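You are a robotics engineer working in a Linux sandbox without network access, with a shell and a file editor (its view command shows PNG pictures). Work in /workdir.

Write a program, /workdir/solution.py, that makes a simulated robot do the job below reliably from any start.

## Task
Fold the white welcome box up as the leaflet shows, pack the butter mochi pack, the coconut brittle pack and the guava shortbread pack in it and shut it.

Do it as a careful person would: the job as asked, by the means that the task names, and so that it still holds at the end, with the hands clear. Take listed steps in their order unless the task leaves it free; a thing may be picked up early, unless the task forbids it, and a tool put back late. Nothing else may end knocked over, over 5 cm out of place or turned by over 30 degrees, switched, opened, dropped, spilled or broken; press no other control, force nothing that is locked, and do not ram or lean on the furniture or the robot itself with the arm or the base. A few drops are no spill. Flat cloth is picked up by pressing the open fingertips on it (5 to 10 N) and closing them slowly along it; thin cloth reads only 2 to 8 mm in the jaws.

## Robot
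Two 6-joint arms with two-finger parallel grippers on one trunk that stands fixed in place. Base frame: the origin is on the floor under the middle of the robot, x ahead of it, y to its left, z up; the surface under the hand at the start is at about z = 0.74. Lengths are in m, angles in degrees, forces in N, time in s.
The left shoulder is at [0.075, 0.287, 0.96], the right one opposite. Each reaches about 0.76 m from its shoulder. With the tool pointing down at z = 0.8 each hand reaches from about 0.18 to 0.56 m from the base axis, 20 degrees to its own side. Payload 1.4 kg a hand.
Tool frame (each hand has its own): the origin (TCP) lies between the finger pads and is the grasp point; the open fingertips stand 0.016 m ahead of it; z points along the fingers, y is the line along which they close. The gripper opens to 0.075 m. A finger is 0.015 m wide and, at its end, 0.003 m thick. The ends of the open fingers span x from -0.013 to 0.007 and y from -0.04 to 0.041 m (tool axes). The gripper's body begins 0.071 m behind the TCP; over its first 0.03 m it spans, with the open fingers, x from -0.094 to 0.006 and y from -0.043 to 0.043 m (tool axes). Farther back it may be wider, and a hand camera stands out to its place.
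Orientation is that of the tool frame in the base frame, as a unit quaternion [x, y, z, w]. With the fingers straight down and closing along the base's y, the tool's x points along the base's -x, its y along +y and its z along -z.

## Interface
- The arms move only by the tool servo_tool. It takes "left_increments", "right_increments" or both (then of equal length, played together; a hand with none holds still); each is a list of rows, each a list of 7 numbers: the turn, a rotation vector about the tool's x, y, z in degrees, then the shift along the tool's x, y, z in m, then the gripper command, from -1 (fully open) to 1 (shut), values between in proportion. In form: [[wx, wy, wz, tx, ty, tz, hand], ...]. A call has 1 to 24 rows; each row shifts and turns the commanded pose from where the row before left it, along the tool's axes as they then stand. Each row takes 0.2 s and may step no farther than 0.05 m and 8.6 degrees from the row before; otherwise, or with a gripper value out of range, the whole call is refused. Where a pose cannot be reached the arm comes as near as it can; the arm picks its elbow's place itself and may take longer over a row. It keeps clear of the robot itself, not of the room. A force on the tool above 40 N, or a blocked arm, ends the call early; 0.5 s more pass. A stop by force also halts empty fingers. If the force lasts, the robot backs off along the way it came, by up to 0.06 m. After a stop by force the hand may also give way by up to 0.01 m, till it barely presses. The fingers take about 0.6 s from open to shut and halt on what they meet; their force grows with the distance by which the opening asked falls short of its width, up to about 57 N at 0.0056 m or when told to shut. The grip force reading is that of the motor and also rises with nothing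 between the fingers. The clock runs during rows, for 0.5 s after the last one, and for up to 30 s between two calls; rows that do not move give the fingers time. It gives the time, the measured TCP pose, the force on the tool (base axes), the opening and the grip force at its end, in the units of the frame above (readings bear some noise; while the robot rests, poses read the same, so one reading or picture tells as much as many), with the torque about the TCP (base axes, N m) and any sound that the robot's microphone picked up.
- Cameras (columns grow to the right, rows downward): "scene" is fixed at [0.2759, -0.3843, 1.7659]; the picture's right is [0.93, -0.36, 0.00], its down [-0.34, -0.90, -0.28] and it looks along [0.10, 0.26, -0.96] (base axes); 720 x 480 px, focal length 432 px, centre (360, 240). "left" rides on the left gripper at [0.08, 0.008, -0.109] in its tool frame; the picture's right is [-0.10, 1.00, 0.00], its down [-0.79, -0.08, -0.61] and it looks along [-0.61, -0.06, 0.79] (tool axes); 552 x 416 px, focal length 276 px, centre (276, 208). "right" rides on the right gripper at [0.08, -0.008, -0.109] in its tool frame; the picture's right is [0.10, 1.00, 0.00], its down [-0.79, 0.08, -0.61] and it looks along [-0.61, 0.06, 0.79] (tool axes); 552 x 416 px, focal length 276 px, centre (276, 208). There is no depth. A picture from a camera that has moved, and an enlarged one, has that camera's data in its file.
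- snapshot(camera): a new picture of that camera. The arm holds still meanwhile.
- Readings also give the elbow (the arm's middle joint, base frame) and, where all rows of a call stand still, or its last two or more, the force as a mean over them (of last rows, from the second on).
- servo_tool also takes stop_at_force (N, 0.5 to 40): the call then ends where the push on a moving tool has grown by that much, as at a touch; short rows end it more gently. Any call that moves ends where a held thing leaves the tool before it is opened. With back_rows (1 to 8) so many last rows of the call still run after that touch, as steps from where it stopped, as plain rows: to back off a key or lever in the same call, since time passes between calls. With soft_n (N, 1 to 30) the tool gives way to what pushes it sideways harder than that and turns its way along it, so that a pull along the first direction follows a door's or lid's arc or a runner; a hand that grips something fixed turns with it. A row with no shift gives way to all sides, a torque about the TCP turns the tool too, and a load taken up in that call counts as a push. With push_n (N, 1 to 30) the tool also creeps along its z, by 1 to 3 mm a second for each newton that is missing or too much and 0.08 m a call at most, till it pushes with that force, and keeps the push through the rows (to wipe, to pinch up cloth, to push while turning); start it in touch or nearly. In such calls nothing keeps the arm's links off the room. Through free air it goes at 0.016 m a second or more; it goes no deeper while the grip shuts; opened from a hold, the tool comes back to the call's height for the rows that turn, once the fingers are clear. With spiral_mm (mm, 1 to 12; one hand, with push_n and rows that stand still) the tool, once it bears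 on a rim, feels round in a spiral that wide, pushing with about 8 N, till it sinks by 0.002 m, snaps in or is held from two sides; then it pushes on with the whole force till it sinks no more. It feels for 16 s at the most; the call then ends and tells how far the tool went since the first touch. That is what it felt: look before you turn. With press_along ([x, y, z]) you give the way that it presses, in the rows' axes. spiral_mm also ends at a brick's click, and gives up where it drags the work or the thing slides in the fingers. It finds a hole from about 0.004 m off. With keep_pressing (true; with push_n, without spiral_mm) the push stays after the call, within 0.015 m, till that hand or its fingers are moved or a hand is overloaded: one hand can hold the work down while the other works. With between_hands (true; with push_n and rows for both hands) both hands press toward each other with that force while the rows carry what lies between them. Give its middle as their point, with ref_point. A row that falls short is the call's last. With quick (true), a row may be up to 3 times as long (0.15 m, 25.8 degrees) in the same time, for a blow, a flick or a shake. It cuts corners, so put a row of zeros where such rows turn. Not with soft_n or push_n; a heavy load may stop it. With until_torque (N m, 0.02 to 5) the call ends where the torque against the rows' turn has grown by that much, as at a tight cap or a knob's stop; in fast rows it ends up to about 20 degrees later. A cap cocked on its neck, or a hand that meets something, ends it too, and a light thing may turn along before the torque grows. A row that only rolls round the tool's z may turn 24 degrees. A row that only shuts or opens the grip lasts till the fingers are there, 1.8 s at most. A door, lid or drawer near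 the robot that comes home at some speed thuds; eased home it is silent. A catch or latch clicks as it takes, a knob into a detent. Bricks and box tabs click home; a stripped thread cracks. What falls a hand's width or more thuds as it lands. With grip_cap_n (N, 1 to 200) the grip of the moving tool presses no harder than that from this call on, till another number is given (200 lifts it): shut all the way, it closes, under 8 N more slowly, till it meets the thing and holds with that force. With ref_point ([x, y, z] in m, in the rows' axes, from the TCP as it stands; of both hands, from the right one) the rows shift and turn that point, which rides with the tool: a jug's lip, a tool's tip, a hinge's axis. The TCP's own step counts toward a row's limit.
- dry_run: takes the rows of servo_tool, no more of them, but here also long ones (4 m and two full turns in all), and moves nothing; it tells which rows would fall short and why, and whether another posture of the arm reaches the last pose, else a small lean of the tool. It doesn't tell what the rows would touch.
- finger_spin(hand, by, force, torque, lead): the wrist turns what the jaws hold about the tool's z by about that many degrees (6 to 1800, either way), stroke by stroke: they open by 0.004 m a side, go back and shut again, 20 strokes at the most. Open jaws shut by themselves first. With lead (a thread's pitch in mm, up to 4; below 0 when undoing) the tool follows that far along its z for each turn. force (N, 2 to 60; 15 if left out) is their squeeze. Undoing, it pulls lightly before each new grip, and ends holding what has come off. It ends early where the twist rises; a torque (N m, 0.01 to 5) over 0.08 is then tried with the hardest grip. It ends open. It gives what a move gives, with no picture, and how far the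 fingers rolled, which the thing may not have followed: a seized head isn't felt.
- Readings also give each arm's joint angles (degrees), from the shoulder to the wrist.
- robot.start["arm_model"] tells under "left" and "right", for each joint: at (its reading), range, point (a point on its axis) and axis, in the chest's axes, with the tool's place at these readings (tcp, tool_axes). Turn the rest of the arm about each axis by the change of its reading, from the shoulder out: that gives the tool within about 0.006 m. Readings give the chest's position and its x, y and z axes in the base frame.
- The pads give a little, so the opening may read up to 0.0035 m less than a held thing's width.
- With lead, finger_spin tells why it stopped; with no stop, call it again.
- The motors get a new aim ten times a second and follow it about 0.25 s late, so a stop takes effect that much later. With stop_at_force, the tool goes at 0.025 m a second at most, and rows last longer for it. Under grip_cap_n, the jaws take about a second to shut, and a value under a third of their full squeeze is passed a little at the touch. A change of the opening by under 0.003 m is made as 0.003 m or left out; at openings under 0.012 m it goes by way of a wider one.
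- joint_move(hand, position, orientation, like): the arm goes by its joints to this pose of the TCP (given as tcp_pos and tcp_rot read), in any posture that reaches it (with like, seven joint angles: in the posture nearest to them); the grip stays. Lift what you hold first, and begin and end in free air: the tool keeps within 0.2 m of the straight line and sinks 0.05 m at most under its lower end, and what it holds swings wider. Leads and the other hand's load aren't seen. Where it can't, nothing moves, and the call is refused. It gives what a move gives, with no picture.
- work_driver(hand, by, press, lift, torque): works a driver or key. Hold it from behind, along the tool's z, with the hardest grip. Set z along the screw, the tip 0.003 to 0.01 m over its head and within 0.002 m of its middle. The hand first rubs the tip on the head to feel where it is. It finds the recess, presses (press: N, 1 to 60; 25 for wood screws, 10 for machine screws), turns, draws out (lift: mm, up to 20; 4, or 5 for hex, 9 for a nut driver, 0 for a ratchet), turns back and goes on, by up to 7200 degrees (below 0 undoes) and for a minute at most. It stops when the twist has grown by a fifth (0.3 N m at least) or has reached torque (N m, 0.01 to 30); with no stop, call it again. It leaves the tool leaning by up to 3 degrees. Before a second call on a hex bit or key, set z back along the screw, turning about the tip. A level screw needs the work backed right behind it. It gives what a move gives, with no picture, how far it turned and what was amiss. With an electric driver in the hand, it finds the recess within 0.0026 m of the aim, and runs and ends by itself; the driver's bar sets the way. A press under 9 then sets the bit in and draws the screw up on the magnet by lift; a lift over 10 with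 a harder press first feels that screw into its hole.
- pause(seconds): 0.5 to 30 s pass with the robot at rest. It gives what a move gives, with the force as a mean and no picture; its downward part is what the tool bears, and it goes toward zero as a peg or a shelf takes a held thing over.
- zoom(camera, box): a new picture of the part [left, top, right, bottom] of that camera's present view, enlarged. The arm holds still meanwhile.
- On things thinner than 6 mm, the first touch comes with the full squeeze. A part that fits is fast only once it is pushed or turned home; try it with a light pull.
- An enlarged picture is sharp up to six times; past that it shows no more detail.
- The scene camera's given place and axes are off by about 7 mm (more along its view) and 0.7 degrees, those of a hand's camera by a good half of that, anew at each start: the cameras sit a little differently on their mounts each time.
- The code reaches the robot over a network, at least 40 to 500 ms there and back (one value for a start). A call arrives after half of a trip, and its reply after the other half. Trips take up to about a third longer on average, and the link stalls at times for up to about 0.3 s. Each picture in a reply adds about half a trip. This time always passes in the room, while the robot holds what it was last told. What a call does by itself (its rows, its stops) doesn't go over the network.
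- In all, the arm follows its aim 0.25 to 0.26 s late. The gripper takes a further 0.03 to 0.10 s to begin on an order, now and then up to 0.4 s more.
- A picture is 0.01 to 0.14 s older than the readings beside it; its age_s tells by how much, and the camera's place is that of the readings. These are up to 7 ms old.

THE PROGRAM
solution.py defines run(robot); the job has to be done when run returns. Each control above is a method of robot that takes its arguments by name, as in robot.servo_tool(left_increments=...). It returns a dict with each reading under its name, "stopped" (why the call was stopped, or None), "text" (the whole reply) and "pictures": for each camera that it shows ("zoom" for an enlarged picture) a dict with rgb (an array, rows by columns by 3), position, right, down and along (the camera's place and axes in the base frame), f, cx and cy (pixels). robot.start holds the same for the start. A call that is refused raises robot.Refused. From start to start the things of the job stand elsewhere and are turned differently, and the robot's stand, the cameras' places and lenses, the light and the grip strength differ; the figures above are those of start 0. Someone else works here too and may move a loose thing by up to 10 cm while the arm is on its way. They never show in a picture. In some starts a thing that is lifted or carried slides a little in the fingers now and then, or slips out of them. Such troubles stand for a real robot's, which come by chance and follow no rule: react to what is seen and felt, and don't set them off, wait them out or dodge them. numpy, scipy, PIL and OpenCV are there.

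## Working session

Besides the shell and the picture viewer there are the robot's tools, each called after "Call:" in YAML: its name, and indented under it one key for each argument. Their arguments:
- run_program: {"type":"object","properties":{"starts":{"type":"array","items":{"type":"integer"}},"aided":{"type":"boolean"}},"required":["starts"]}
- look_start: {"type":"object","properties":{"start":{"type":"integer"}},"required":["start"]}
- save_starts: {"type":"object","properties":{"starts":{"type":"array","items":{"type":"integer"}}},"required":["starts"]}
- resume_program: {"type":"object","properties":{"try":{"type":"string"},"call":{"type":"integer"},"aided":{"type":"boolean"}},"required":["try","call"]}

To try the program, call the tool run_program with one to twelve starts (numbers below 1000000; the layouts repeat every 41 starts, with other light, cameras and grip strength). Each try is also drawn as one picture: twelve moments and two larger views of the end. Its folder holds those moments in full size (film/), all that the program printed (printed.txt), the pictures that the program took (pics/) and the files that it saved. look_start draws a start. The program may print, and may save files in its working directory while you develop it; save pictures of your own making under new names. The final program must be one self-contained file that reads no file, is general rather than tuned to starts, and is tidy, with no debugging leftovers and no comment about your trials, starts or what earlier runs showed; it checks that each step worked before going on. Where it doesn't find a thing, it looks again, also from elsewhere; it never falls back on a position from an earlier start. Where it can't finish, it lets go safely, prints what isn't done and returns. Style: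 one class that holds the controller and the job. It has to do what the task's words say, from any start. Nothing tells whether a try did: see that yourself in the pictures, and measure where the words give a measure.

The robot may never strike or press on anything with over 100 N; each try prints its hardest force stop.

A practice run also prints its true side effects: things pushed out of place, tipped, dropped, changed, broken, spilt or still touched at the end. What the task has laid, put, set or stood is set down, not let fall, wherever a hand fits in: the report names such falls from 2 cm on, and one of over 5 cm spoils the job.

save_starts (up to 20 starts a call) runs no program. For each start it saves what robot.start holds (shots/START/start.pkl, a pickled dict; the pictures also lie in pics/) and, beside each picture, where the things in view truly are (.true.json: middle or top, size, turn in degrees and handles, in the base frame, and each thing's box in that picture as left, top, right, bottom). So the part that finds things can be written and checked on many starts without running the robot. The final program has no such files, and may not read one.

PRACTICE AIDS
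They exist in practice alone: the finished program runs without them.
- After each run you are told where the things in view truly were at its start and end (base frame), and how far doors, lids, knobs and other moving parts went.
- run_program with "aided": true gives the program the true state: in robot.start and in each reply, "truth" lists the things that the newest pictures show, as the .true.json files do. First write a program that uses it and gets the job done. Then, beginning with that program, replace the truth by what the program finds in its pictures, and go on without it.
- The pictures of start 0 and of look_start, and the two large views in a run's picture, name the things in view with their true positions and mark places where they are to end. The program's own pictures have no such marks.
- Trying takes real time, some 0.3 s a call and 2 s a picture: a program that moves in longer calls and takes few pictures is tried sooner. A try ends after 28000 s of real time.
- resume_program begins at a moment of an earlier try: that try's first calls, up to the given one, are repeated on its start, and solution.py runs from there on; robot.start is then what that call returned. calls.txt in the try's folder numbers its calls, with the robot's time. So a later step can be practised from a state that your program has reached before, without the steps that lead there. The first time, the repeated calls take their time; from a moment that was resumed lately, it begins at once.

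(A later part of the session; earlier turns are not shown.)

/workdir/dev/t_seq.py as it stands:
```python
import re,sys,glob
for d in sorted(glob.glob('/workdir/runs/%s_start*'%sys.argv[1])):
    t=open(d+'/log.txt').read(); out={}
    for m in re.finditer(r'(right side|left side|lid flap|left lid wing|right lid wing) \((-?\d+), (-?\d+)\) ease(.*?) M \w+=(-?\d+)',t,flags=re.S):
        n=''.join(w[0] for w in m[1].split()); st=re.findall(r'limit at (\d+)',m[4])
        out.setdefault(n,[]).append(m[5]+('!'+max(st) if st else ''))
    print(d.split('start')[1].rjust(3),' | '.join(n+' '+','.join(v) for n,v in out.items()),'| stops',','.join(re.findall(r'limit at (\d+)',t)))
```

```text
truly, parts that move: white welcome box right side turns from 90 (shut) to 0 (open) degrees: 0 at the start, 0 to 160.5 on the way, 91.8 at the end; white welcome box right front ear turns from 90 (shut) to 0 (open) degrees: -0 at the start, -77.4 to 156.4 on the way, 88.5 at the end; white welcome box front wall turns from 90 (shut) to 0 (open) degrees: -0 at the start, -0 to 90.8 on the way, 47.6 at the end; white welcome box wall top turns from 90 (shut) to 0 (open) degrees: -0 at the start, -0 to 98.1 on the way, 28.5 at the end; white welcome box right back ear turns from 90 (shut) to 0 (open) degrees: 0 at the start, -77.4 to 155.1 on the way, 88.1 at the end; white welcome box back wall turns from 90 (shut) to 0 (open) degrees: -0 at the start, -0.6 to 9.8 on the way, -0 at the end; white welcome box inner wall turns from 90 (shut) to 0 (open) degrees: 0 at the start, 0 to 126.7 on the way, 74.5 at the end; white welcome box left side turns from 90 (shut) to 0 (open) degrees: 0 at the start, 0 to 161.5 on the way, 91.9 at the end
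get_bearings@53 fold_sides@454 square_sides@562 fold_ears@672 reach_under@699 FAIL the front wall's tabs did not click home
 [1077] t1569 [0.42, -0.134] -178.0  fw=48 iw=74 lbe=75 lfe=88 ls=92 rbe=88 rfe=88 rs=92 wt=28

start 142: the program ran to its end; ended at 2460 s after 1507 calls; force stops 0; side effects: none; picture: runs/119_start142/film.png
truly, at the start (base frame, m): white welcome box middle [0.424, -0.077, 0.741], turned -165.0 degrees; butter mochi pack middle [0.336, 0.244, 0.751], turned -109.0 degrees; white welcome box inside top [0.424, -0.079, 0.743], turned -165.0 degrees; coconut brittle pack middle [0.468, 0.259, 0.749], turned 150.0 degrees; guava shortbread pack middle [0.439, 0.164, 0.75], turned 90.0 degrees; white welcome box right front ear middle [0.287, 0.009, 0.741], turned to -0.0 degrees (shut 90.0, open 0.0); white welcome box right side middle [0.317, -0.105, 0.741], turned to 0.0 degrees (shut 90.0, open 0.0); white welcome box front wall middle [0.394, 0.035, 0.741], turned to -0.0 degrees (shut 90.0, open 0.0); white welcome box wall top middle [0.387, 0.062, 0.741], turned to -0.0 degrees (shut 90.0, open 0.0); white welcome box inner wall middle [0.381, 0.088, 0.741], turned to 0.0 degrees (shut 90.0, open 0.0); white welcome box right back ear middle [0.346, -0.216, 0.741], turned to 0.0 degrees (shut 90.0, open 0.0); white welcome box back wall middle [0.453, -0.189, 0.741], turned to -0.0 degrees (shut 90.0, open 0.0); white welcome box left front ear middle [0.501, 0.065, 0.741], turned to -0.0 degrees (shut 90.0, open 0.0); white welcome box left side middle [0.531, -0.049, 0.741], turned to 0.0 degrees (shut 90.0, open 0.0); white welcome box right lid wing middle [0.384, -0.324, 0.741], turned to 0.0 degrees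 (shut 90.0, open 0.0); white welcome box left back ear middle [0.56, -0.16, 0.741], turned to 0.0 degrees (shut 90.0, open 0.0)
truly, at the end (base frame, m): white welcome box middle [0.452, 0.014, 0.741], turned 176.0 degrees; butter mochi pack middle [0.454, 0.057, 0.754], turned -95.0 degrees; white welcome box inside top [0.452, 0.012, 0.743], turned 176.0 degrees; coconut brittle pack middle [0.454, 0.009, 0.752], turned 84.0 degrees; guava shortbread pack middle [0.452, -0.032, 0.753], turned 84.0 degrees; white welcome box lid flap middle [0.439, -0.167, 0.954], turned to 21.7 degrees (shut 90.0, open 0.0); white welcome box right lid wing middle [0.359, -0.12, 0.86], turned to 85.1 degrees (shut 90.0, open 0.0); white welcome box lid middle [0.441, -0.143, 0.852], turned to 37.5 degrees (shut 90.0, open 0.0); red syrup bottle middle [0.56, -0.515, 0.803], turned -94.0 degrees; white welcome box right front ear middle [0.401, 0.106, 0.766], turned to 89.6 degrees (shut 90.0, open 0.0); white welcome box wall top middle [0.459, 0.102, 0.789], turned to 91.8 degrees (shut 90.0, open 0.0); blue syrup bottle middle [0.56, -0.597, 0.803], turned -87.0 degrees; white welcome box front wall middle [0.459, 0.105, 0.766], turned to 89.4 degrees (shut 90.0, open 0.0); white welcome box inner wall middle [0.458, 0.098, 0.766], turned to 87.3 degrees (shut 90.0, open 0.0); white welcome box left lid wing middle [0.521, -0.132, 0.86], turned to 98.2 degrees (shut 90.0, open 0.0); white welcome box right back ear middle [0.386, -0.069, 0.766], turned to 92.4 degrees (shut 90.0, open 0.0)
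truly, parts that move: white welcome box right front ear turns from 90 (shut) to 0 (open) degrees: -0 at the start, -77.8 to 155.8 on the way, 89.6 at the end; white welcome box right side turns from 90 (shut) to 0 (open) degrees: 0 at the start, 0 to 160.6 on the way, 89.3 at the end; white welcome box front wall turns from 90 (shut) to 0 (open) degrees: -0 at the start, -0 to 90.6 on the way, 89.4 at the end; white welcome box wall top turns from 90 (shut) to 0 (open) degrees: -0 at the start, -0 to 97.6 on the way, 91.8 at the end; white welcome box inner wall turns from 90 (shut) to 0 (open) degrees: 0 at the start, 0 to 109.8 on the way, 87.3 at the end; white welcome box right back ear turns from 90 (shut) to 0 (open) degrees: 0 at the start, -77.8 to 159.4 on the way, 92.4 at the end; white welcome box back wall turns from 90 (shut) to 0 (open) degrees: -0 at the start, -0.8 to 90.6 on the way, 35.7 at the end; white welcome box left front ear turns from 90 (shut) to 0 (open) degrees: -0 at the start, -78.9 to 161.5 on the way, 89.6 at the end
get_bearings@41 fold_sides@438 square_sides@545 fold_ears@652 reach_under@681 roll_front@758 pack@887 fold_flap@1011 fold_wings@1378 shut@1507
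 [1507] t2460 [0.452, 0.014] 176.0  bw=36 fw=89 iw=87 lbe=91 lfe=90 llw=98 ls=91 l=38 lf=22 rbe=92 rfe=90 rlw=85 rs=89 wt=92

start 145: the program ran to its end; ended at 3166 s after 1951 calls; force stops 27, the hardest at 62 N; side effects: none; picture: runs/119_start145/film.png
truly, at the start (base frame, m): white welcome box middle [0.369, -0.179, 0.741], turned 158.0 degrees; butter mochi pack middle [0.285, 0.102, 0.751], turned 82.0 degrees; white welcome box inside top [0.368, -0.18, 0.743], turned 158.0 degrees; coconut brittle pack middle [0.504, 0.176, 0.749], turned -98.0 degrees; guava shortbread pack middle [0.516, 0.092, 0.75], turned -87.0 degrees; white welcome box right side middle [0.267, -0.136, 0.741], turned to 0.0 degrees (shut 90.0, open 0.0); white welcome box front wall middle [0.413, -0.072, 0.741], turned to -0.0 degrees (shut 90.0, open 0.0); white welcome box back wall middle [0.325, -0.286, 0.741], turned to -0.0 degrees (shut 90.0, open 0.0); white welcome box left side middle [0.471, -0.221, 0.741], turned to 0.0 degrees (shut 90.0, open 0.0); white welcome box wall top middle [0.424, -0.046, 0.741], turned to -0.0 degrees (shut 90.0, open 0.0); white welcome box right front ear middle [0.312, -0.028, 0.741], turned to -0.0 degrees (shut 90.0, open 0.0); white welcome box right back ear middle [0.223, -0.243, 0.741], turned to 0.0 degrees (shut 90.0, open 0.0); white welcome box left front ear middle [0.516, -0.112, 0.741], turned to -0.0 degrees (shut 90.0, open 0.0); white welcome box inner wall middle [0.434, -0.021, 0.741], turned to 0.0 degrees (shut 90.0, open 0.0); white welcome box left back ear middle [0.427, -0.327, 0.741], turned to 0.0 degrees (shut 90.0, open 0.0); white welcome box lid middle [0.283, -0.388,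 0.741], turned to 0.0 degrees (shut 90.0, open 0.0)
truly, at the end (base frame, m): white welcome box middle [0.45, -0.073, 0.741], turned -180.0 degrees; butter mochi pack middle [0.455, -0.033, 0.754], turned 90.0 degrees; white welcome box inside top [0.45, -0.074, 0.743], turned -180.0 degrees; coconut brittle pack middle [0.455, -0.077, 0.752], turned -91.0 degrees; guava shortbread pack middle [0.458, -0.125, 0.753], turned -88.0 degrees; white welcome box right back ear middle [0.391, -0.161, 0.766], turned to 89.5 degrees (shut 90.0, open 0.0); red syrup bottle middle [0.51, -0.615, 0.803], turned -94.0 degrees; white welcome box back wall middle [0.451, -0.165, 0.766], turned to 87.4 degrees (shut 90.0, open 0.0); white welcome box left back ear middle [0.51, -0.161, 0.765], turned to 89.4 degrees (shut 90.0, open 0.0); blue syrup bottle middle [0.51, -0.697, 0.803], turned -87.0 degrees; white welcome box right lid wing middle [0.369, -0.077, 0.77], turned to 91.9 degrees (shut 90.0, open 0.0); white welcome box right side middle [0.363, -0.073, 0.766], turned to 89.5 degrees (shut 90.0, open 0.0); white welcome box lid middle [0.45, -0.08, 0.789], turned to 93.0 degrees (shut 90.0, open 0.0)
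truly, parts that move: white welcome box right side turns from 90 (shut) to 0 (open) degrees: 0 at the start, 0 to 160.2 on the way, 89.5 at the end; white welcome box front wall turns from 90 (shut) to 0 (open) degrees: -0 at the start, -0 to 90.9 on the way, 89.4 at the end; white welcome box back wall turns from 90 (shut) to 0 (open) degrees: -0 at the start, -0.5 to 90.5 on the way, 87.4 at the end; white welcome box left side turns from 90 (shut) to 0 (open) degrees: 0 at the start, 0 to 161.7 on the way, 90.5 at the end; white welcome box wall top turns from 90 (shut) to 0 (open) degrees: -0 at the start, -0 to 98.3 on the way, 92.9 at the end; white welcome box right front ear turns from 90 (shut) to 0 (open) degrees: -0 at the start, -76.4 to 156.3 on the way, 89.6 at the end; white welcome box right back ear turns from 90 (shut) to 0 (open) degrees: 0 at the start, -76.4 to 155.4 on the way, 89.5 at the end; white welcome box left front ear turns from 90 (shut) to 0 (open) degrees: -0 at the start, -78.9 to 165.7 on the way, 89.6 at the end
get_bearings@53 fold_sides@396 square_sides@503 fold_ears@610 reach_under@637 roll_front@715 pack@848 fold_flap@974 fold_wings@1843 shut@1951
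 [1951] t3166 [0.45, -0.073] -180.0  bw=87 fw=89 iw=86 lbe=89 lfe=90 llw=97 ls=90 l=93 lf=87 rbe=90 rfe=90 rlw=92 rs=90 wt=93

start 186: the program ran to its end; ended at 2487 s after 1517 calls; force stops 12, the hardest at 76 N; side effects: torch leaflet was pushed out of place; picture: runs/119_start186/film.png
truly, at the start (base frame, m): white welcome box middle [0.369, -0.179, 0.741], turned 158.0 degrees; butter mochi pack middle [0.285, 0.102, 0.751], turned 82.0 degrees; white welcome box inside top [0.368, -0.18, 0.743], turned 158.0 degrees; coconut brittle pack middle [0.504, 0.176, 0.749], turned -98.0 degrees; guava shortbread pack middle [0.516, 0.092, 0.75], turned -87.0 degrees; white welcome box right side middle [0.267, -0.136, 0.741], turned to 0.0 degrees (shut 90.0, open 0.0); white welcome box right front ear middle [0.312, -0.028, 0.741], turned to -0.0 degrees (shut 90.0, open 0.0); white welcome box front wall middle [0.413, -0.072, 0.741], turned to -0.0 degrees (shut 90.0, open 0.0); white welcome box wall top middle [0.424, -0.046, 0.741], turned to -0.0 degrees (shut 90.0, open 0.0); white welcome box right back ear middle [0.223, -0.243, 0.741], turned to 0.0 degrees (shut 90.0, open 0.0); white welcome box back wall middle [0.325, -0.286, 0.741], turned to -0.0 degrees (shut 90.0, open 0.0); white welcome box inner wall middle [0.434, -0.021, 0.741], turned to 0.0 degrees (shut 90.0, open 0.0); white welcome box left side middle [0.471, -0.221, 0.741], turned to 0.0 degrees (shut 90.0, open 0.0); white welcome box left front ear middle [0.516, -0.112, 0.741], turned to -0.0 degrees (shut 90.0, open 0.0); white welcome box left back ear middle [0.427, -0.327, 0.741], turned to 0.0 degrees (shut 90.0, open 0.0); white welcome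 box right lid wing middle [0.188, -0.352, 0.741], turned to 0.0 degrees (shut 90.0, open 0.0)
truly, at the end (base frame, m): white welcome box middle [0.465, -0.072, 0.741], turned -178.0 degrees; butter mochi pack middle [0.459, -0.03, 0.754], turned 91.0 degrees; white welcome box inside top [0.465, -0.073, 0.743], turned -178.0 degrees; coconut brittle pack middle [0.461, -0.075, 0.752], turned -88.0 degrees; guava shortbread pack middle [0.464, -0.125, 0.753], turned -88.0 degrees; white welcome box right back ear middle [0.409, -0.163, 0.766], turned to 89.4 degrees (shut 90.0, open 0.0); red syrup bottle middle [0.51, -0.615, 0.803], turned -94.0 degrees; white welcome box back wall middle [0.469, -0.164, 0.766], turned to 87.4 degrees (shut 90.0, open 0.0); blue syrup bottle middle [0.51, -0.697, 0.803], turned -87.0 degrees; white welcome box right lid wing middle [0.385, -0.079, 0.771], turned to 95.4 degrees (shut 90.0, open 0.0); white welcome box right side middle [0.379, -0.075, 0.766], turned to 89.5 degrees (shut 90.0, open 0.0); white welcome box left back ear middle [0.528, -0.158, 0.765], turned to 89.5 degrees (shut 90.0, open 0.0); white welcome box lid middle [0.466, -0.079, 0.79], turned to 92.5 degrees (shut 90.0, open 0.0)
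truly, parts that move: white welcome box right side turns from 90 (shut) to 0 (open) degrees: 0 at the start, 0 to 159.3 on the way, 89.5 at the end; white welcome box right front ear turns from 90 (shut) to 0 (open) degrees: -0 at the start, -73.6 to 157.7 on the way, 89.6 at the end; white welcome box front wall turns from 90 (shut) to 0 (open) degrees: -0 at the start, -0 to 90.8 on the way, 89.4 at the end; white welcome box wall top turns from 90 (shut) to 0 (open) degrees: -0 at the start, -0.1 to 98.3 on the way, 92.4 at the end; white welcome box right back ear turns from 90 (shut) to 0 (open) degrees: 0 at the start, -73.6 to 153.7 on the way, 89.4 at the end; white welcome box back wall turns from 90 (shut) to 0 (open) degrees: -0 at the start, -0.4 to 90.6 on the way, 87.4 at the end; white welcome box inner wall turns from 90 (shut) to 0 (open) degrees: 0 at the start, 0 to 110.3 on the way, 86.8 at the end; white welcome box left side turns from 90 (shut) to 0 (open) degrees: 0 at the start, 0 to 161.1 on the way, 90.3 at the end
get_bearings@53 fold_sides@390 square_sides@501 fold_ears@607 reach_under@634 roll_front@713 pack@847 fold_flap@971 fold_wings@1424 shut@1517
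 [1517] t2487 [0.465, -0.072] -178.0  bw=87 fw=89 iw=87 lbe=90 lfe=90 llw=92 ls=90 l=92 lf=87 rbe=89 rfe=90 rlw=95 rs=90 wt=92

start 183: the program ran to its end; ended at 2450 s after 1337 calls; force stops 1, the hardest at 46 N; side effects: none; picture: runs/119_start183/film.png
truly, at the start (base frame, m): white welcome box middle [0.424, -0.077, 0.741], turned -165.0 degrees; butter mochi pack middle [0.336, 0.244, 0.751], turned -109.0 degrees; white welcome box inside top [0.424, -0.079, 0.743], turned -165.0 degrees; coconut brittle pack middle [0.468, 0.259, 0.749], turned 150.0 degrees; guava shortbread pack middle [0.439, 0.164, 0.75], turned 90.0 degrees; white welcome box right front ear middle [0.287, 0.009, 0.741], turned to -0.0 degrees (shut 90.0, open 0.0); white welcome box right side middle [0.317, -0.105, 0.741], turned to 0.0 degrees (shut 90.0, open 0.0); white welcome box front wall middle [0.394, 0.035, 0.741], turned to -0.0 degrees (shut 90.0, open 0.0); white welcome box wall top middle [0.387, 0.062, 0.741], turned to -0.0 degrees (shut 90.0, open 0.0); white welcome box inner wall middle [0.381, 0.088, 0.741], turned to 0.0 degrees (shut 90.0, open 0.0); white welcome box right back ear middle [0.346, -0.216, 0.741], turned to 0.0 degrees (shut 90.0, open 0.0); white welcome box left front ear middle [0.501, 0.065, 0.741], turned to -0.0 degrees (shut 90.0, open 0.0); white welcome box back wall middle [0.453, -0.189, 0.741], turned to -0.0 degrees (shut 90.0, open 0.0); white welcome box left side middle [0.531, -0.049, 0.741], turned to 0.0 degrees (shut 90.0, open 0.0); white welcome box left back ear middle [0.56, -0.16, 0.741], turned to 0.0 degrees (shut 90.0, open 0.0); white welcome box right lid wing middle [0.384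, -0.324, 0.741], turned to 0.0 degrees (shut 90.0, open 0.0)
truly, at the end (base frame, m): white welcome box middle [0.446, -0.027, 0.741], turned 177.0 degrees; butter mochi pack middle [0.45, 0.02, 0.754], turned -95.0 degrees; white welcome box inside top [0.446, -0.028, 0.743], turned 177.0 degrees; coconut brittle pack middle [0.451, -0.029, 0.752], turned 86.0 degrees; guava shortbread pack middle [0.447, -0.079, 0.753], turned 87.0 degrees; red syrup bottle middle [0.56, -0.515, 0.803], turned -94.0 degrees; blue syrup bottle middle [0.56, -0.597, 0.803], turned -87.0 degrees; white welcome box right back ear middle [0.381, -0.111, 0.766], turned to 89.5 degrees (shut 90.0, open 0.0); white welcome box right front ear middle [0.394, 0.065, 0.766], turned to 89.6 degrees (shut 90.0, open 0.0); white welcome box back wall middle [0.441, -0.119, 0.766], turned to 87.5 degrees (shut 90.0, open 0.0); white welcome box wall top middle [0.451, 0.062, 0.789], turned to 92.3 degrees (shut 90.0, open 0.0); white welcome box front wall middle [0.451, 0.065, 0.766], turned to 89.4 degrees (shut 90.0, open 0.0); yellow syrup bottle middle [0.56, -0.679, 0.803], turned -84.0 degrees; white welcome box inner wall middle [0.451, 0.058, 0.766], turned to 86.8 degrees (shut 90.0, open 0.0); white welcome box lid flap middle [0.451, 0.053, 0.766], turned to 85.9 degrees (shut 90.0, open 0.0)
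truly, parts that move: white welcome box right front ear turns from 90 (shut) to 0 (open) degrees: -0 at the start, -78.9 to 156.6 on the way, 89.6 at the end; white welcome box right side turns from 90 (shut) to 0 (open) degrees: 0 at the start, 0 to 161.2 on the way, 89.6 at the end; white welcome box front wall turns from 90 (shut) to 0 (open) degrees: -0 at the start, -0 to 90.6 on the way, 89.4 at the end; white welcome box wall top turns from 90 (shut) to 0 (open) degrees: -0 at the start, -0.1 to 97.8 on the way, 92.3 at the end; white welcome box inner wall turns from 90 (shut) to 0 (open) degrees: 0 at the start, 0 to 109.5 on the way, 86.8 at the end; white welcome box right back ear turns from 90 (shut) to 0 (open) degrees: 0 at the start, -78.9 to 156.3 on the way, 89.5 at the end; white welcome box left front ear turns from 90 (shut) to 0 (open) degrees: -0 at the start, -78.9 to 162.2 on the way, 89.6 at the end; white welcome box back wall turns from 90 (shut) to 0 (open) degrees: -0 at the start, -0.6 to 90.6 on the way, 87.5 at the end
get_bearings@41 fold_sides@425 square_sides@530 fold_ears@636 reach_under@665 roll_front@742 pack@868 fold_flap@957 fold_wings@1245 shut@1337
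 [1337] t2449 [0.446, -0.027] 177.0  bw=88 fw=89 iw=87 lbe=89 lfe=90 llw=98 ls=90 l=94 lf=86 rbe=90 rfe=90 rlw=88 rs=90 wt=92

start 143: the program ran to its end; ended at 2120 s after 1402 calls; force stops 0; side effects: none; picture: runs/119_start143/film.png
truly, at the start (base frame, m): white welcome box middle [0.484, -0.152, 0.741], turned 175.0 degrees; butter mochi pack middle [0.387, 0.193, 0.751], turned -122.0 degrees; white welcome box inside top [0.484, -0.154, 0.743], turned 175.0 degrees; coconut brittle pack middle [0.597, 0.21, 0.749], turned -13.0 degrees; guava shortbread pack middle [0.512, 0.181, 0.75], turned -169.0 degrees; white welcome box right side middle [0.374, -0.142, 0.741], turned to 0.0 degrees (shut 90.0, open 0.0); white welcome box right front ear middle [0.385, -0.025, 0.741], turned to -0.0 degrees (shut 90.0, open 0.0); white welcome box right back ear middle [0.363, -0.256, 0.741], turned to 0.0 degrees (shut 90.0, open 0.0); white welcome box front wall middle [0.495, -0.037, 0.741], turned to -0.0 degrees (shut 90.0, open 0.0); white welcome box inner wall middle [0.5, 0.017, 0.741], turned to 0.0 degrees (shut 90.0, open 0.0); white welcome box back wall middle [0.473, -0.267, 0.741], turned to -0.0 degrees (shut 90.0, open 0.0); white welcome box wall top middle [0.498, -0.01, 0.741], turned to -0.0 degrees (shut 90.0, open 0.0); white welcome box right lid wing middle [0.362, -0.371, 0.741], turned to 0.0 degrees (shut 90.0, open 0.0); white welcome box left side middle [0.594, -0.163, 0.741], turned to 0.0 degrees (shut 90.0, open 0.0); white welcome box lid middle [0.463, -0.377, 0.741], turned to 0.0 degrees (shut 90.0, open 0.0); white welcome box left front ear middle [0.605, -0.046, 0.741], turned to -0.0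 degrees (shut 90.0, open 0.0)
truly, at the end (base frame, m): white welcome box middle [0.429, -0.067, 0.741], turned -178.0 degrees; butter mochi pack middle [0.428, -0.022, 0.754], turned -88.0 degrees; white welcome box inside top [0.429, -0.068, 0.743], turned -178.0 degrees; coconut brittle pack middle [0.427, -0.066, 0.752], turned 91.0 degrees; guava shortbread pack middle [0.429, -0.118, 0.753], turned -88.0 degrees; white welcome box right back ear middle [0.372, -0.157, 0.766], turned to 89.4 degrees (shut 90.0, open 0.0); white welcome box back wall middle [0.432, -0.159, 0.766], turned to 87.3 degrees (shut 90.0, open 0.0); red syrup bottle middle [0.56, -0.565, 0.803], turned -94.0 degrees; white welcome box right lid wing middle [0.349, -0.073, 0.772], turned to 96.5 degrees (shut 90.0, open 0.0); white welcome box left back ear middle [0.491, -0.153, 0.765], turned to 89.4 degrees (shut 90.0, open 0.0); white welcome box right side middle [0.342, -0.069, 0.766], turned to 89.4 degrees (shut 90.0, open 0.0); white welcome box lid middle [0.429, -0.074, 0.791], turned to 91.8 degrees (shut 90.0, open 0.0); blue syrup bottle middle [0.56, -0.647, 0.803], turned -87.0 degrees
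truly, parts that move: white welcome box right side turns from 90 (shut) to 0 (open) degrees: 0 at the start, 0 to 160.7 on the way, 89.4 at the end; white welcome box right front ear turns from 90 (shut) to 0 (open) degrees: -0 at the start, -78 to 154 on the way, 89.6 at the end; white welcome box right back ear turns from 90 (shut) to 0 (open) degrees: 0 at the start, -77.9 to 160.6 on the way, 89.4 at the end; white welcome box front wall turns from 90 (shut) to 0 (open) degrees: -0 at the start, -0 to 91.2 on the way, 89.4 at the end; white welcome box inner wall turns from 90 (shut) to 0 (open) degrees: 0 at the start, 0 to 109.9 on the way, 86.9 at the end; white welcome box back wall turns from 90 (shut) to 0 (open) degrees: -0 at the start, -0.8 to 90.6 on the way, 87.3 at the end; white welcome box wall top turns from 90 (shut) to 0 (open) degrees: -0 at the start, -0 to 98.6 on the way, 92.3 at the end; white welcome box right lid wing turns from 90 (shut) to 0 (open) degrees: 0 at the start, 0 to 167.4 on the way, 96.5 at the end
get_bearings@41 fold_sides@379 square_sides@484 fold_ears@592 reach_under@619 roll_front@695 pack@848 fold_flap@970 fold_wings@1294 shut@1402
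 [1402] t2120 [0.429, -0.067] -178.0  bw=87 fw=89 iw=87 lbe=89 lfe=90 llw=97 ls=90 l=92 lf=88 rbe=89 rfe=90 rlw=96 rs=89 wt=92

start 227: the program ran to its end; ended at 2964 s after 1935 calls; force stops 7, the hardest at 53 N; side effects: wb box flap is still touched; picture: runs/119_start227/film.png
truly, at the start (base frame, m): white welcome box middle [0.369, -0.179, 0.741], turned 158.0 degrees; butter mochi pack middle [0.285, 0.102, 0.751], turned 82.0 degrees; white welcome box inside top [0.368, -0.18, 0.743], turned 158.0 degrees; coconut brittle pack middle [0.504, 0.176, 0.749], turned -98.0 degrees; guava shortbread pack middle [0.516, 0.092, 0.75], turned -87.0 degrees; white welcome box right side middle [0.267, -0.136, 0.741], turned to 0.0 degrees (shut 90.0, open 0.0); white welcome box right back ear middle [0.223, -0.243, 0.741], turned to 0.0 degrees (shut 90.0, open 0.0); white welcome box back wall middle [0.325, -0.286, 0.741], turned to -0.0 degrees (shut 90.0, open 0.0); white welcome box right front ear middle [0.312, -0.028, 0.741], turned to -0.0 degrees (shut 90.0, open 0.0); white welcome box front wall middle [0.413, -0.072, 0.741], turned to -0.0 degrees (shut 90.0, open 0.0); white welcome box wall top middle [0.424, -0.046, 0.741], turned to -0.0 degrees (shut 90.0, open 0.0); white welcome box left side middle [0.471, -0.221, 0.741], turned to 0.0 degrees (shut 90.0, open 0.0); white welcome box inner wall middle [0.434, -0.021, 0.741], turned to 0.0 degrees (shut 90.0, open 0.0); white welcome box left back ear middle [0.427, -0.327, 0.741], turned to 0.0 degrees (shut 90.0, open 0.0); white welcome box right lid wing middle [0.188, -0.352, 0.741], turned to 0.0 degrees (shut 90.0, open 0.0); white welcome box lid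 middle [0.283, -0.388, 0.741], turned to 0.0 degrees (shut 90.0, open 0.0)
truly, at the end (base frame, m): white welcome box middle [0.431, 0.086, 0.741], turned 178.0 degrees; butter mochi pack middle [0.431, 0.124, 0.754], turned 89.0 degrees; white welcome box inside top [0.431, 0.085, 0.743], turned 178.0 degrees; coconut brittle pack middle [0.429, 0.079, 0.752], turned -93.0 degrees; guava shortbread pack middle [0.426, 0.029, 0.753], turned -91.0 degrees; white welcome box right lid wing middle [0.338, -0.103, 0.834], turned to 71.9 degrees (shut 90.0, open 0.0); white welcome box lid middle [0.425, -0.114, 0.818], turned to 14.9 degrees (shut 90.0, open 0.0); white welcome box lid flap middle [0.423, -0.173, 0.893], turned to 70.1 degrees (shut 90.0, open 0.0); white welcome box left lid wing middle [0.506, -0.107, 0.835], turned to 94.2 degrees (shut 90.0, open 0.0); white welcome box right back ear middle [0.369, 0.0, 0.766], turned to 89.6 degrees (shut 90.0, open 0.0); white welcome box back wall middle [0.428, -0.027, 0.752], turned to 25.6 degrees (shut 90.0, open 0.0); white welcome box left back ear middle [0.488, -0.004, 0.765], turned to 88.4 degrees (shut 90.0, open 0.0); white welcome box right side middle [0.344, 0.089, 0.766], turned to 88.9 degrees (shut 90.0, open 0.0); white welcome box left side middle [0.517, 0.084, 0.766], turned to 90.5 degrees (shut 90.0, open 0.0); white welcome box wall top middle [0.434, 0.175, 0.79], turned to 86.1 degrees (shut 90.0, open 0.0); white welcome box right front ear middle [0.376, 0.177, 0.766], turned to 89.6 degrees (shut 90.0, open 0.0)
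truly, parts that move: white welcome box right side turns from 90 (shut) to 0 (open) degrees: 0 at the start, 0 to 160.2 on the way, 88.9 at the end; white welcome box right back ear turns from 90 (shut) to 0 (open) degrees: 0 at the start, -76.4 to 155.2 on the way, 89.6 at the end; white welcome box back wall turns from 90 (shut) to 0 (open) degrees: -0 at the start, -0.1 to 91 on the way, 25.6 at the end; white welcome box right front ear turns from 90 (shut) to 0 (open) degrees: -0 at the start, -76.4 to 157.1 on the way, 89.6 at the end; white welcome box front wall turns from 90 (shut) to 0 (open) degrees: -0 at the start, -0 to 90.6 on the way, 89.4 at the end; white welcome box wall top turns from 90 (shut) to 0 (open) degrees: -0 at the start, -0 to 98.3 on the way, 86.1 at the end; white welcome box left side turns from 90 (shut) to 0 (open) degrees: 0 at the start, 0 to 161.8 on the way, 90.5 at the end; white welcome box inner wall turns from 90 (shut) to 0 (open) degrees: 0 at the start, 0 to 110.1 on the way, 93.1 at the end
get_bearings@53 fold_sides@403 square_sides@510 fold_ears@619 reach_under@646 roll_front@725 pack@867 fold_flap@993 fold_wings@1453 FAIL the lid would not stay shut
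 [1935] t2964 [0.431, 0.086] 178.0  bw=26 fw=89 iw=93 lbe=88 lfe=90 llw=94 ls=90 l=15 lf=70 rbe=90 rfe=90 rlw=72 rs=89 wt=86

start 112: the program ran to its end; ended at 2136 s after 1497 calls; force stops 1, the hardest at 40 N; side effects: none; picture: runs/119_start112/film.png
truly, at the start (base frame, m): white welcome box middle [0.392, -0.216, 0.741], turned 176.0 degrees; butter mochi pack middle [0.296, 0.1, 0.751], turned -27.0 degrees; white welcome box inside top [0.392, -0.218, 0.743], turned 176.0 degrees; coconut brittle pack middle [0.477, 0.134, 0.749], turned -107.0 degrees; guava shortbread pack middle [0.425, 0.042, 0.75], turned -72.0 degrees; white welcome box right side middle [0.281, -0.208, 0.741], turned to 0.0 degrees (shut 90.0, open 0.0); white welcome box right front ear middle [0.29, -0.091, 0.741], turned to -0.0 degrees (shut 90.0, open 0.0); white welcome box front wall middle [0.401, -0.101, 0.741], turned to -0.0 degrees (shut 90.0, open 0.0); white welcome box wall top middle [0.403, -0.074, 0.741], turned to -0.0 degrees (shut 90.0, open 0.0); white welcome box right back ear middle [0.273, -0.323, 0.741], turned to 0.0 degrees (shut 90.0, open 0.0); white welcome box inner wall middle [0.405, -0.047, 0.741], turned to 0.0 degrees (shut 90.0, open 0.0); white welcome box back wall middle [0.383, -0.332, 0.741], turned to -0.0 degrees (shut 90.0, open 0.0); white welcome box left side middle [0.502, -0.225, 0.741], turned to 0.0 degrees (shut 90.0, open 0.0); white welcome box left front ear middle [0.511, -0.108, 0.741], turned to -0.0 degrees (shut 90.0, open 0.0); white welcome box right lid wing middle [0.274, -0.438, 0.741], turned to 0.0 degrees (shut 90.0, open 0.0); white welcome box left back ear middle [0.493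, -0.34, 0.741], turned to 0.0 degrees (shut 90.0, open 0.0)
truly, at the end (base frame, m): white welcome box middle [0.438, -0.095, 0.741], turned 176.0 degrees; butter mochi pack middle [0.441, -0.051, 0.754], turned -94.0 degrees; white welcome box inside top [0.438, -0.097, 0.743], turned 176.0 degrees; coconut brittle pack middle [0.435, -0.094, 0.752], turned -94.0 degrees; guava shortbread pack middle [0.436, -0.144, 0.753], turned -93.0 degrees; white welcome box right back ear middle [0.373, -0.18, 0.766], turned to 89.5 degrees (shut 90.0, open 0.0); white welcome box back wall middle [0.432, -0.188, 0.766], turned to 87.4 degrees (shut 90.0, open 0.0); red syrup bottle middle [0.51, -0.665, 0.803], turned -94.0 degrees; white welcome box right lid wing middle [0.356, -0.094, 0.771], turned to 89.9 degrees (shut 90.0, open 0.0); white welcome box left back ear middle [0.491, -0.188, 0.765], turned to 89.4 degrees (shut 90.0, open 0.0); white welcome box right side middle [0.352, -0.09, 0.766], turned to 89.9 degrees (shut 90.0, open 0.0); white welcome box lid middle [0.438, -0.103, 0.79], turned to 92.3 degrees (shut 90.0, open 0.0)
truly, parts that move: white welcome box right side turns from 90 (shut) to 0 (open) degrees: 0 at the start, 0 to 160.9 on the way, 89.9 at the end; white welcome box right front ear turns from 90 (shut) to 0 (open) degrees: -0 at the start, -78.6 to 156.2 on the way, 89.6 at the end; white welcome box front wall turns from 90 (shut) to 0 (open) degrees: -0 at the start, -0.2 to 91.2 on the way, 89.4 at the end; white welcome box wall top turns from 90 (shut) to 0 (open) degrees: -0 at the start, -0.1 to 97.9 on the way, 93 at the end; white welcome box right back ear turns from 90 (shut) to 0 (open) degrees: 0 at the start,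 -78.6 to 157 on the way, 89.5 at the end; white welcome box inner wall turns from 90 (shut) to 0 (open) degrees: 0 at the start, -0.1 to 109.8 on the way, 86.1 at the end; white welcome box back wall turns from 90 (shut) to 0 (open) degrees: -0 at the start, -0.7 to 90.5 on the way, 87.4 at the end; white welcome box left side turns from 90 (shut) to 0 (open) degrees: 0 at the start, 0 to 159.6 on the way, 90.3 at the end
get_bearings@44 fold_sides@522 square_sides@634 fold_ears@745 reach_under@772 roll_front@848 pack@964 fold_flap@1087 fold_wings@1405 shut@1497
 [1497] t2136 [0.438, -0.095] 176.0  bw=87 fw=89 iw=86 lbe=89 lfe=90 llw=95 ls=90 l=92 lf=87 rbe=90 rfe=90 rlw=90 rs=90 wt=93

start 113: the program ran to its end; ended at 2896 s after 1526 calls; force stops 2, the hardest at 42 N; side effects: none; picture: runs/119_start113/film.png
truly, at the start (base frame, m): white welcome box middle [0.469, -0.236, 0.741], turned -178.0 degrees; butter mochi pack middle [0.435, 0.069, 0.751], turned -76.0 degrees; white welcome box inside top [0.47, -0.238, 0.743], turned -178.0 degrees; coconut brittle pack middle [0.577, 0.065, 0.749], turned -99.0 degrees; guava shortbread pack middle [0.496, -0.006, 0.75], turned -93.0 degrees; white welcome box right side middle [0.359, -0.24, 0.741], turned to 0.0 degrees (shut 90.0, open 0.0); white welcome box right front ear middle [0.355, -0.123, 0.741], turned to -0.0 degrees (shut 90.0, open 0.0); white welcome box right back ear middle [0.363, -0.355, 0.741], turned to 0.0 degrees (shut 90.0, open 0.0); white welcome box front wall middle [0.465, -0.121, 0.741], turned to -0.0 degrees (shut 90.0, open 0.0); white welcome box back wall middle [0.474, -0.352, 0.741], turned to -0.0 degrees (shut 90.0, open 0.0); white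 welcome box wall top middle [0.464, -0.093, 0.741], turned to -0.0 degrees (shut 90.0, open 0.0); white welcome box inner wall middle [0.463, -0.066, 0.741], turned to 0.0 degrees (shut 90.0, open 0.0); white welcome box right lid wing middle [0.377, -0.469, 0.741], turned to 0.0 degrees (shut 90.0, open 0.0); white welcome box left side middle [0.58, -0.232, 0.741], turned to 0.0 degrees (shut 90.0, open 0.0); white welcome box lid middle [0.478, -0.462, 0.741], turned to 0.0 degrees (shut 90.0, open 0.0); white welcome box left front ear middle [0.576, -0.115, 0.741], turned to -0.0 degrees (shut 90.0, open 0.0)
truly, at the end (base frame, m): white welcome box middle [0.435, -0.116, 0.741], turned -179.0 degrees; butter mochi pack middle [0.431, -0.071, 0.754], turned -89.0 degrees; white welcome box inside top [0.435, -0.118, 0.743], turned -179.0 degrees; coconut brittle pack middle [0.434, -0.117, 0.752], turned -89.0 degrees; guava shortbread pack middle [0.429, -0.166, 0.753], turned -89.0 degrees; white welcome box right back ear middle [0.377, -0.206, 0.766], turned to 89.4 degrees (shut 90.0, open 0.0); white welcome box back wall middle [0.437, -0.209, 0.766], turned to 87.5 degrees (shut 90.0, open 0.0); white welcome box right lid wing middle [0.355, -0.122, 0.77], turned to 95.7 degrees (shut 90.0, open 0.0); white welcome box right side middle [0.348, -0.118, 0.766], turned to 89.5 degrees (shut 90.0, open 0.0); white welcome box left back ear middle [0.496, -0.203, 0.765], turned to 89.4 degrees (shut 90.0, open 0.0); white welcome box lid middle [0.435, -0.123, 0.788], turned to 93.4 degrees (shut 90.0, open 0.0); white welcome box left lid wing middle [0.515, -0.118, 0.77], turned to 96.4 degrees (shut 90.0, open 0.0); white welcome box left side middle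 [0.521, -0.114, 0.766], turned to 90.4 degrees (shut 90.0, open 0.0); white welcome box right front ear middle [0.376, -0.029, 0.766], turned to 89.6 degrees (shut 90.0, open 0.0)
truly, parts that move: white welcome box right side turns from 90 (shut) to 0 (open) degrees: 0 at the start, 0 to 159.7 on the way, 89.5 at the end; white welcome box right front ear turns from 90 (shut) to 0 (open) degrees: -0 at the start, -74.8 to 157.8 on the way, 89.6 at the end; white welcome box right back ear turns from 90 (shut) to 0 (open) degrees: 0 at the start, -74.7 to 155.9 on the way, 89.4 at the end; white welcome box front wall turns from 90 (shut) to 0 (open) degrees: -0 at the start, -0 to 90.6 on the way, 89.4 at the end; white welcome box back wall turns from 90 (shut) to 0 (open) degrees: -0 at the start, -0.6 to 90.5 on the way, 87.5 at the end; white welcome box wall top turns from 90 (shut) to 0 (open) degrees: -0 at the start, -0 to 98.1 on the way, 93 at the end; white welcome box inner wall turns from 90 (shut) to 0 (open) degrees: 0 at the start, 0 to 109.7 on the way, 86.2 at the end; white welcome box right lid wing turns from 90 (shut) to 0 (open) degrees: 0 at the start, 0 to 168.7 on the way, 95.7 at the end
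get_bearings@41 fold_sides@524 square_sides@633 fold_ears@742 reach_under@769 roll_front@846 pack@957 fold_flap@1046 fold_wings@1416 shut@1526
 [1526] t2896 [0.435, -0.116] -179.0  bw=88 fw=89 iw=86 lbe=89 lfe=90 llw=96 ls=90 l=93 lf=86 rbe=89 rfe=90 rlw=96 rs=90 wt=93

start 114: the program ran to its end; ended at 2147 s after 1486 calls; force stops 2, the hardest at 45 N; side effects: none; picture: runs/119_start114/film.png
truly, at the start (base frame, m): white welcome box middle [0.372, -0.23, 0.741], turned 171.0 degrees; butter mochi pack middle [0.335, 0.074, 0.751], turned 158.0 degrees; white welcome box inside top [0.372, -0.232, 0.743], turned 171.0 degrees; coconut brittle pack middle [0.538, 0.105, 0.749], turned -13.0 degrees; guava shortbread pack middle [0.438, 0.084, 0.75], turned -178.0 degrees; white welcome box front wall middle [0.39, -0.116, 0.741], turned to -0.0 degrees (shut 90.0, open 0.0); white welcome box right side middle [0.263, -0.213, 0.741], turned to 0.0 degrees (shut 90.0, open 0.0); white welcome box left side middle [0.482, -0.248, 0.741], turned to 0.0 degrees (shut 90.0, open 0.0); white welcome box wall top middle [0.395, -0.089, 0.741], turned to -0.0 degrees (shut 90.0, open 0.0); white welcome box back wall middle [0.354, -0.345, 0.741], turned to -0.0 degrees (shut 90.0, open 0.0); white welcome box right front ear middle [0.281, -0.097, 0.741], turned to -0.0 degrees (shut 90.0, open 0.0); white welcome box left front ear middle [0.5, -0.131, 0.741], turned to -0.0 degrees (shut 90.0, open 0.0); white welcome box inner wall middle [0.399, -0.062, 0.741], turned to 0.0 degrees (shut 90.0, open 0.0); white welcome box right back ear middle [0.245, -0.327, 0.741], turned to 0.0 degrees (shut 90.0, open 0.0); white welcome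 box left back ear middle [0.463, -0.361, 0.741], turned to 0.0 degrees (shut 90.0, open 0.0); white welcome box lid middle [0.337, -0.454, 0.741], turned to 0.0 degrees (shut 90.0, open 0.0)
truly, at the end (base frame, m): white welcome box middle [0.45, -0.1, 0.741], turned -177.0 degrees; butter mochi pack middle [0.442, -0.056, 0.754], turned 94.0 degrees; white welcome box inside top [0.45, -0.101, 0.743], turned -177.0 degrees; coconut brittle pack middle [0.45, -0.101, 0.752], turned -89.0 degrees; guava shortbread pack middle [0.444, -0.152, 0.753], turned 94.0 degrees; white welcome box right back ear middle [0.395, -0.191, 0.766], turned to 89.4 degrees (shut 90.0, open 0.0); white welcome box back wall middle [0.454, -0.192, 0.766], turned to 87.5 degrees (shut 90.0, open 0.0); white welcome box right lid wing middle [0.37, -0.108, 0.769], turned to 96.4 degrees (shut 90.0, open 0.0); white welcome box right side middle [0.363, -0.104, 0.766], turned to 89.7 degrees (shut 90.0, open 0.0); red syrup bottle middle [0.51, -0.665, 0.803], turned -94.0 degrees; white welcome box left back ear middle [0.513, -0.185, 0.765], turned to 89.4 degrees (shut 90.0, open 0.0); white welcome box lid middle [0.45, -0.107, 0.788], turned to 93.6 degrees (shut 90.0, open 0.0)
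truly, parts that move: white welcome box front wall turns from 90 (shut) to 0 (open) degrees: -0 at the start, -0 to 91 on the way, 89.4 at the end; white welcome box right side turns from 90 (shut) to 0 (open) degrees: 0 at the start, 0 to 160 on the way, 89.7 at the end; white welcome box left side turns from 90 (shut) to 0 (open) degrees: 0 at the start, 0 to 160.3 on the way, 90.3 at the end; white welcome box wall top turns from 90 (shut) to 0 (open) degrees: -0 at the start, -0 to 97.8 on the way, 92.5 at the end; white welcome box back wall turns from 90 (shut) to 0 (open) degrees: -0 at the start, -0.3 to 90.6 on the way, 87.5 at the end; white welcome box right front ear turns from 90 (shut) to 0 (open) degrees: -0 at the start, -75.8 to 153.5 on the way, 89.6 at the end; white welcome box left front ear turns from 90 (shut) to 0 (open) degrees: -0 at the start, -76.9 to 159.1 on the way, 89.6 at the end; white welcome box inner wall turns from 90 (shut) to 0 (open) degrees: 0 at the start, 0 to 110.3 on the way, 86.6 at the end
get_bearings@48 fold_sides@373 square_sides@481 fold_ears@604 reach_under@631 roll_front@706 pack@830 fold_flap@956 fold_wings@1366 shut@1486
 [1486] t2147 [0.45, -0.1] -177.0  bw=88 fw=89 iw=87 lbe=89 lfe=90 llw=97 ls=90 l=94 lf=86 rbe=89 rfe=90 rlw=96 rs=90 wt=92
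```

```bash
cd /workdir; python dev/t_seq.py 119; awk '/== get_bearings/{f=1} /== fold_sides/{f=0} f' runs/119_start186/log.txt | cut -c1-1500
```

```text
101 rs 16,33,52,82 | ls 12,31,65 | lf 21,52,72 | llw 7,20,37,52,84!50,98 | rlw 22,55,95 | stops 50,43
102 rs 14,33,39,42,43,74 | ls 0,3,5!40,7,17!40,34,51,76 | lf 13,33,51,69 | llw 7,8,29,82,92!40,100 | rlw 8,29,51,88,99 | stops 40,40,41,46,41,49,41,52,45,40
104 rs 16,36,52,83 | ls 16,28,59,54!40,84 | stops 40
112 rs 16,36,42,42,80 | ls 4,17,31,43!40,51,83 | lf 21,49,70 | llw 7,21,36,52,96 | rlw 22,54,96 | stops 40
113 rs 6,14,27,44,52,68!42 | ls 4,4!40,13,30,52,76 | lf 21,61 | llw 7,25,72,97 | rlw 7,24,42,52,91,100 | stops 42,40
114 rs 14,32,68 | ls 17,27,32,67 | lf 22,53,71 | llw 8,22,42,52,80!45,97 | rlw 18,34,50,88,99 | stops 45,43
142 rs 16,29,48,78 | ls 7,18,29,58,86 | lf 22,54,69 | llw 7,20,39,52,98 | rlw 21,39,51,90,98 | stops 
143 rs 16,33,61,83 | ls 5,19,34,66 | lf 21,51,72 | llw 21,35,83,98 | rlw 23,39,51,88,98 | stops 
145 rs 15,34,51,83 | ls 15,34,51,76 | lf 22,44,71 | llw 21,33,52,46!46,44!56,57,46!47,44!57,57,45!44,45!62,59,75!50,77!45,78!44,80!43,98 | rlw 5,24,50,62!40,92 | stops 46,40,53,56,50,44,47,45,49,53,57,54,44,40,40,56,62,51,41,50,42,45,44,41,43,43,40
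183 rs 17,34,56,83 | ls 13,26,43,52,86 | lf 22,65 | llw 17,31,72,98 | rlw 24,61,98 | stops 46
186 rs 16,31!76,64 | ls 15,34,51,82 | lf 22,52,71 | llw 22,41,52,42!59,92,92!44 | rlw 9,23,37,52,67!47,96 | stops 51,76,51,44,40,59,48,54,42,44,40,47
227 rs 12,31,50,81 | ls 15,34,51,86 | lf 21,37,69 | llw 22,42,52,42!53,70!44,95 | rlw 6,25,43,51,49!45,75 | stops 43,41,53,40,44,44,45
== get_bearings [53] t146 [0.369, -0.179] 158.0  
 Pb(265,97,170)e(-19,-4,-1) Pg(496,82,1)e(-19,-9,-1) Pc(486,166,171)e(-17,-9,0)   row -0.18493333427844477;  Lr88(-23,-6,-2);   T1,2,3,2,5,8;    5/19;    2/10;    2/12;    10/10;    9/16;    8/15;    9/16;    10/15;    10/17; 0:0/w75/F17<56,3,4>  Lr87(-21,-8,-1); Lr88(-22,-8,-2);   T2,2,2,2,4,4,7,10;    5/20;    10/13;    7/14;    9/13; 0:0/w75/F13<19,1,0>  Lr88(-22,-9,-2); Lr89(-21,-7,-2);   T3,2,4,7,9;    right side (0, -1) ease 26 up 5.0; -2:0/w74/F28 -2:0/w74/F25 -2:0/w66/F24<-3,0,0> -2:1/w66/F26 -2:0/w66/F29 -2:0/w66/F28    slid -1 lost 1; 2:6/w66/F28 6:12/w65/F28 11:20/w64/F28 16:26/w64/F26 21:32/w59/F25 26:36/w54/F20 99:36/w54/F21  Lr86(-19,-9,-2); Lr84(-20,-9,-2); M rs=16-2;
 Lr90(-21,-8,-2);   T2,2,3,6,7,8,10;    right side (0, -1) ease 44 up 2.8; 0:16/w75/F28 0:16/w75/F28 0:16/w67/F24 0:18/w66/F28    slid 0 lost -1; 4:25/w66/F26 9:32/w64/F27 14:40/w63/F29 19:47/w61/F28 24:53/w55/F22 29:55/w50/F23<2,-1,0> 34:60/w48/F20 39:62/w45/F18<3,-1,-1>  >>157 stopped in row 1 (right hand): the force on the tool passed its limit at 51 N 
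44:60/w41/F5<19,-2,-3> 99:31/w42/F3  >>159 stopped in row 3 (right hand): the force on the tool passed its limit at 76 N 
<7,29,5> Lr85(-19,-8,-2); Lr85(-18,-10,-2); M rs=31-5;
 Lr88(-21,-8,-2);   T3,1,1,1,2,4,4,6,8,10;    1/19;    6/26;    10/23;    10/24;    9/22;    10/20; 0:31/w75/F20<-29,-19,4> <-2,-1,1> Lr86(-22,-7,-1); Lr87(-20,-6,-1);   T2,3,2,6,9;    right side (12, -1) ease 44 up 4.6; 0:31/w75/F24 0:31/w75/F25 0:31/w66/F26 0:32/w63/F26 0:33/w63/F26    slid -0 lost 1; 4:41/w61/F28 9:50/w58/F28 14:64/w50/F28 19:73/w47/F26 24:82/w43/F26 29:86/w43/F26 34:95/w39/F24 39:104/w35/F22 44:112/w31/F24 99:112/w31/F23  Lr81(-20,-7,-2); Lr83(-19,-8,-2); M rs=64+0;
 Lr85(-20,-8,-2);<-17,-10,13> Lr85(-19,-8,-2); M rs=64+2; Lr87(-17,-6,-1);   T1,1,1,1,2,5,3,5,5,7,10;    left side (0, 1) ease 26 up 3.2; -2:0/w75/F23/x562e60 -2:0/w75/F24/x562e60 -2:0/w66/F25/x561e60<2,0,0> -2:1/w62/F26 -2:2/w62/F26 -2:1/w62/F25 -2:1/w62/F27    slid 0 lost 5; 2:8/w61/F28 6:14/w61/F27 11:20/w60/F28 16:26/w60/F28 21:32/w58/F28 26:36/w51/F23 99:36/w51/F24  Lr88(-18,-8,-2); Lr85(-21,-7,-1); M ls=15-1;
 Lr87(-19,-6,-2);   T1,2,1,2,2,2,4,6,6,8,9;    left side (0, 1) ease 44 up 2.2; 0:15/w74/F27 0:15/w74/F25 0:15/w64/F25 0:17/w62/F25 0:17/w62/F25    slid 1 lost 3; 4:25/w62/F28 9:31/w61/F28 14:38/w60/F31 19:44/w58/F29 24:50/w56/F30 29:51/w48/F23<-3,-1,0> 34:54/w46/F22 39:58/w43/F20<-2,0,0> 44:62/w43/F20 99:62/w43/F21 <-2,-1,0> Lr85(-18,-8,-1); Lr85(-21,-7,-1); M ls=34-2;
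 Lr83(-19,-6,-1);   T1,2,1,1,1,3,4,5,6,9;    left side (0, 1) ease 44 up 1.7; 0:34/w74/F26 0:34/w74/F26 0:34/w65/F26 0:35/w60/F27 0:45/w55/F24 0:56/w47/F26 0:67/w39/F26 0:78/w30/F26 0:89/w22/F25 0:90/w22/F26    slid 1 lost 41; 99:90/w22/F26 <-6,-1,0> Lr84(-18,-7,-1); Lr85(-21,-7,-1); M ls=51-3;
 Lr83(-20,-7,-1);   T2,3,1,2,1,3,5,6,8,8;    left side (0, 1) ease 44 up 2.5; 0:51/w74/F26 0:51/w74/F26 13:57/w62/F29 21:69/w58/F28 30:80/w54/F34 38:92/w49/F35 44:106/w40/F26 44:121/w28/F29 44:136/w16/F25 44:139/w14/F24 99:140/w13/F24  Lr84(-19,-8,-1); Lr84(-21,-7,-1); M ls=82-2;
```

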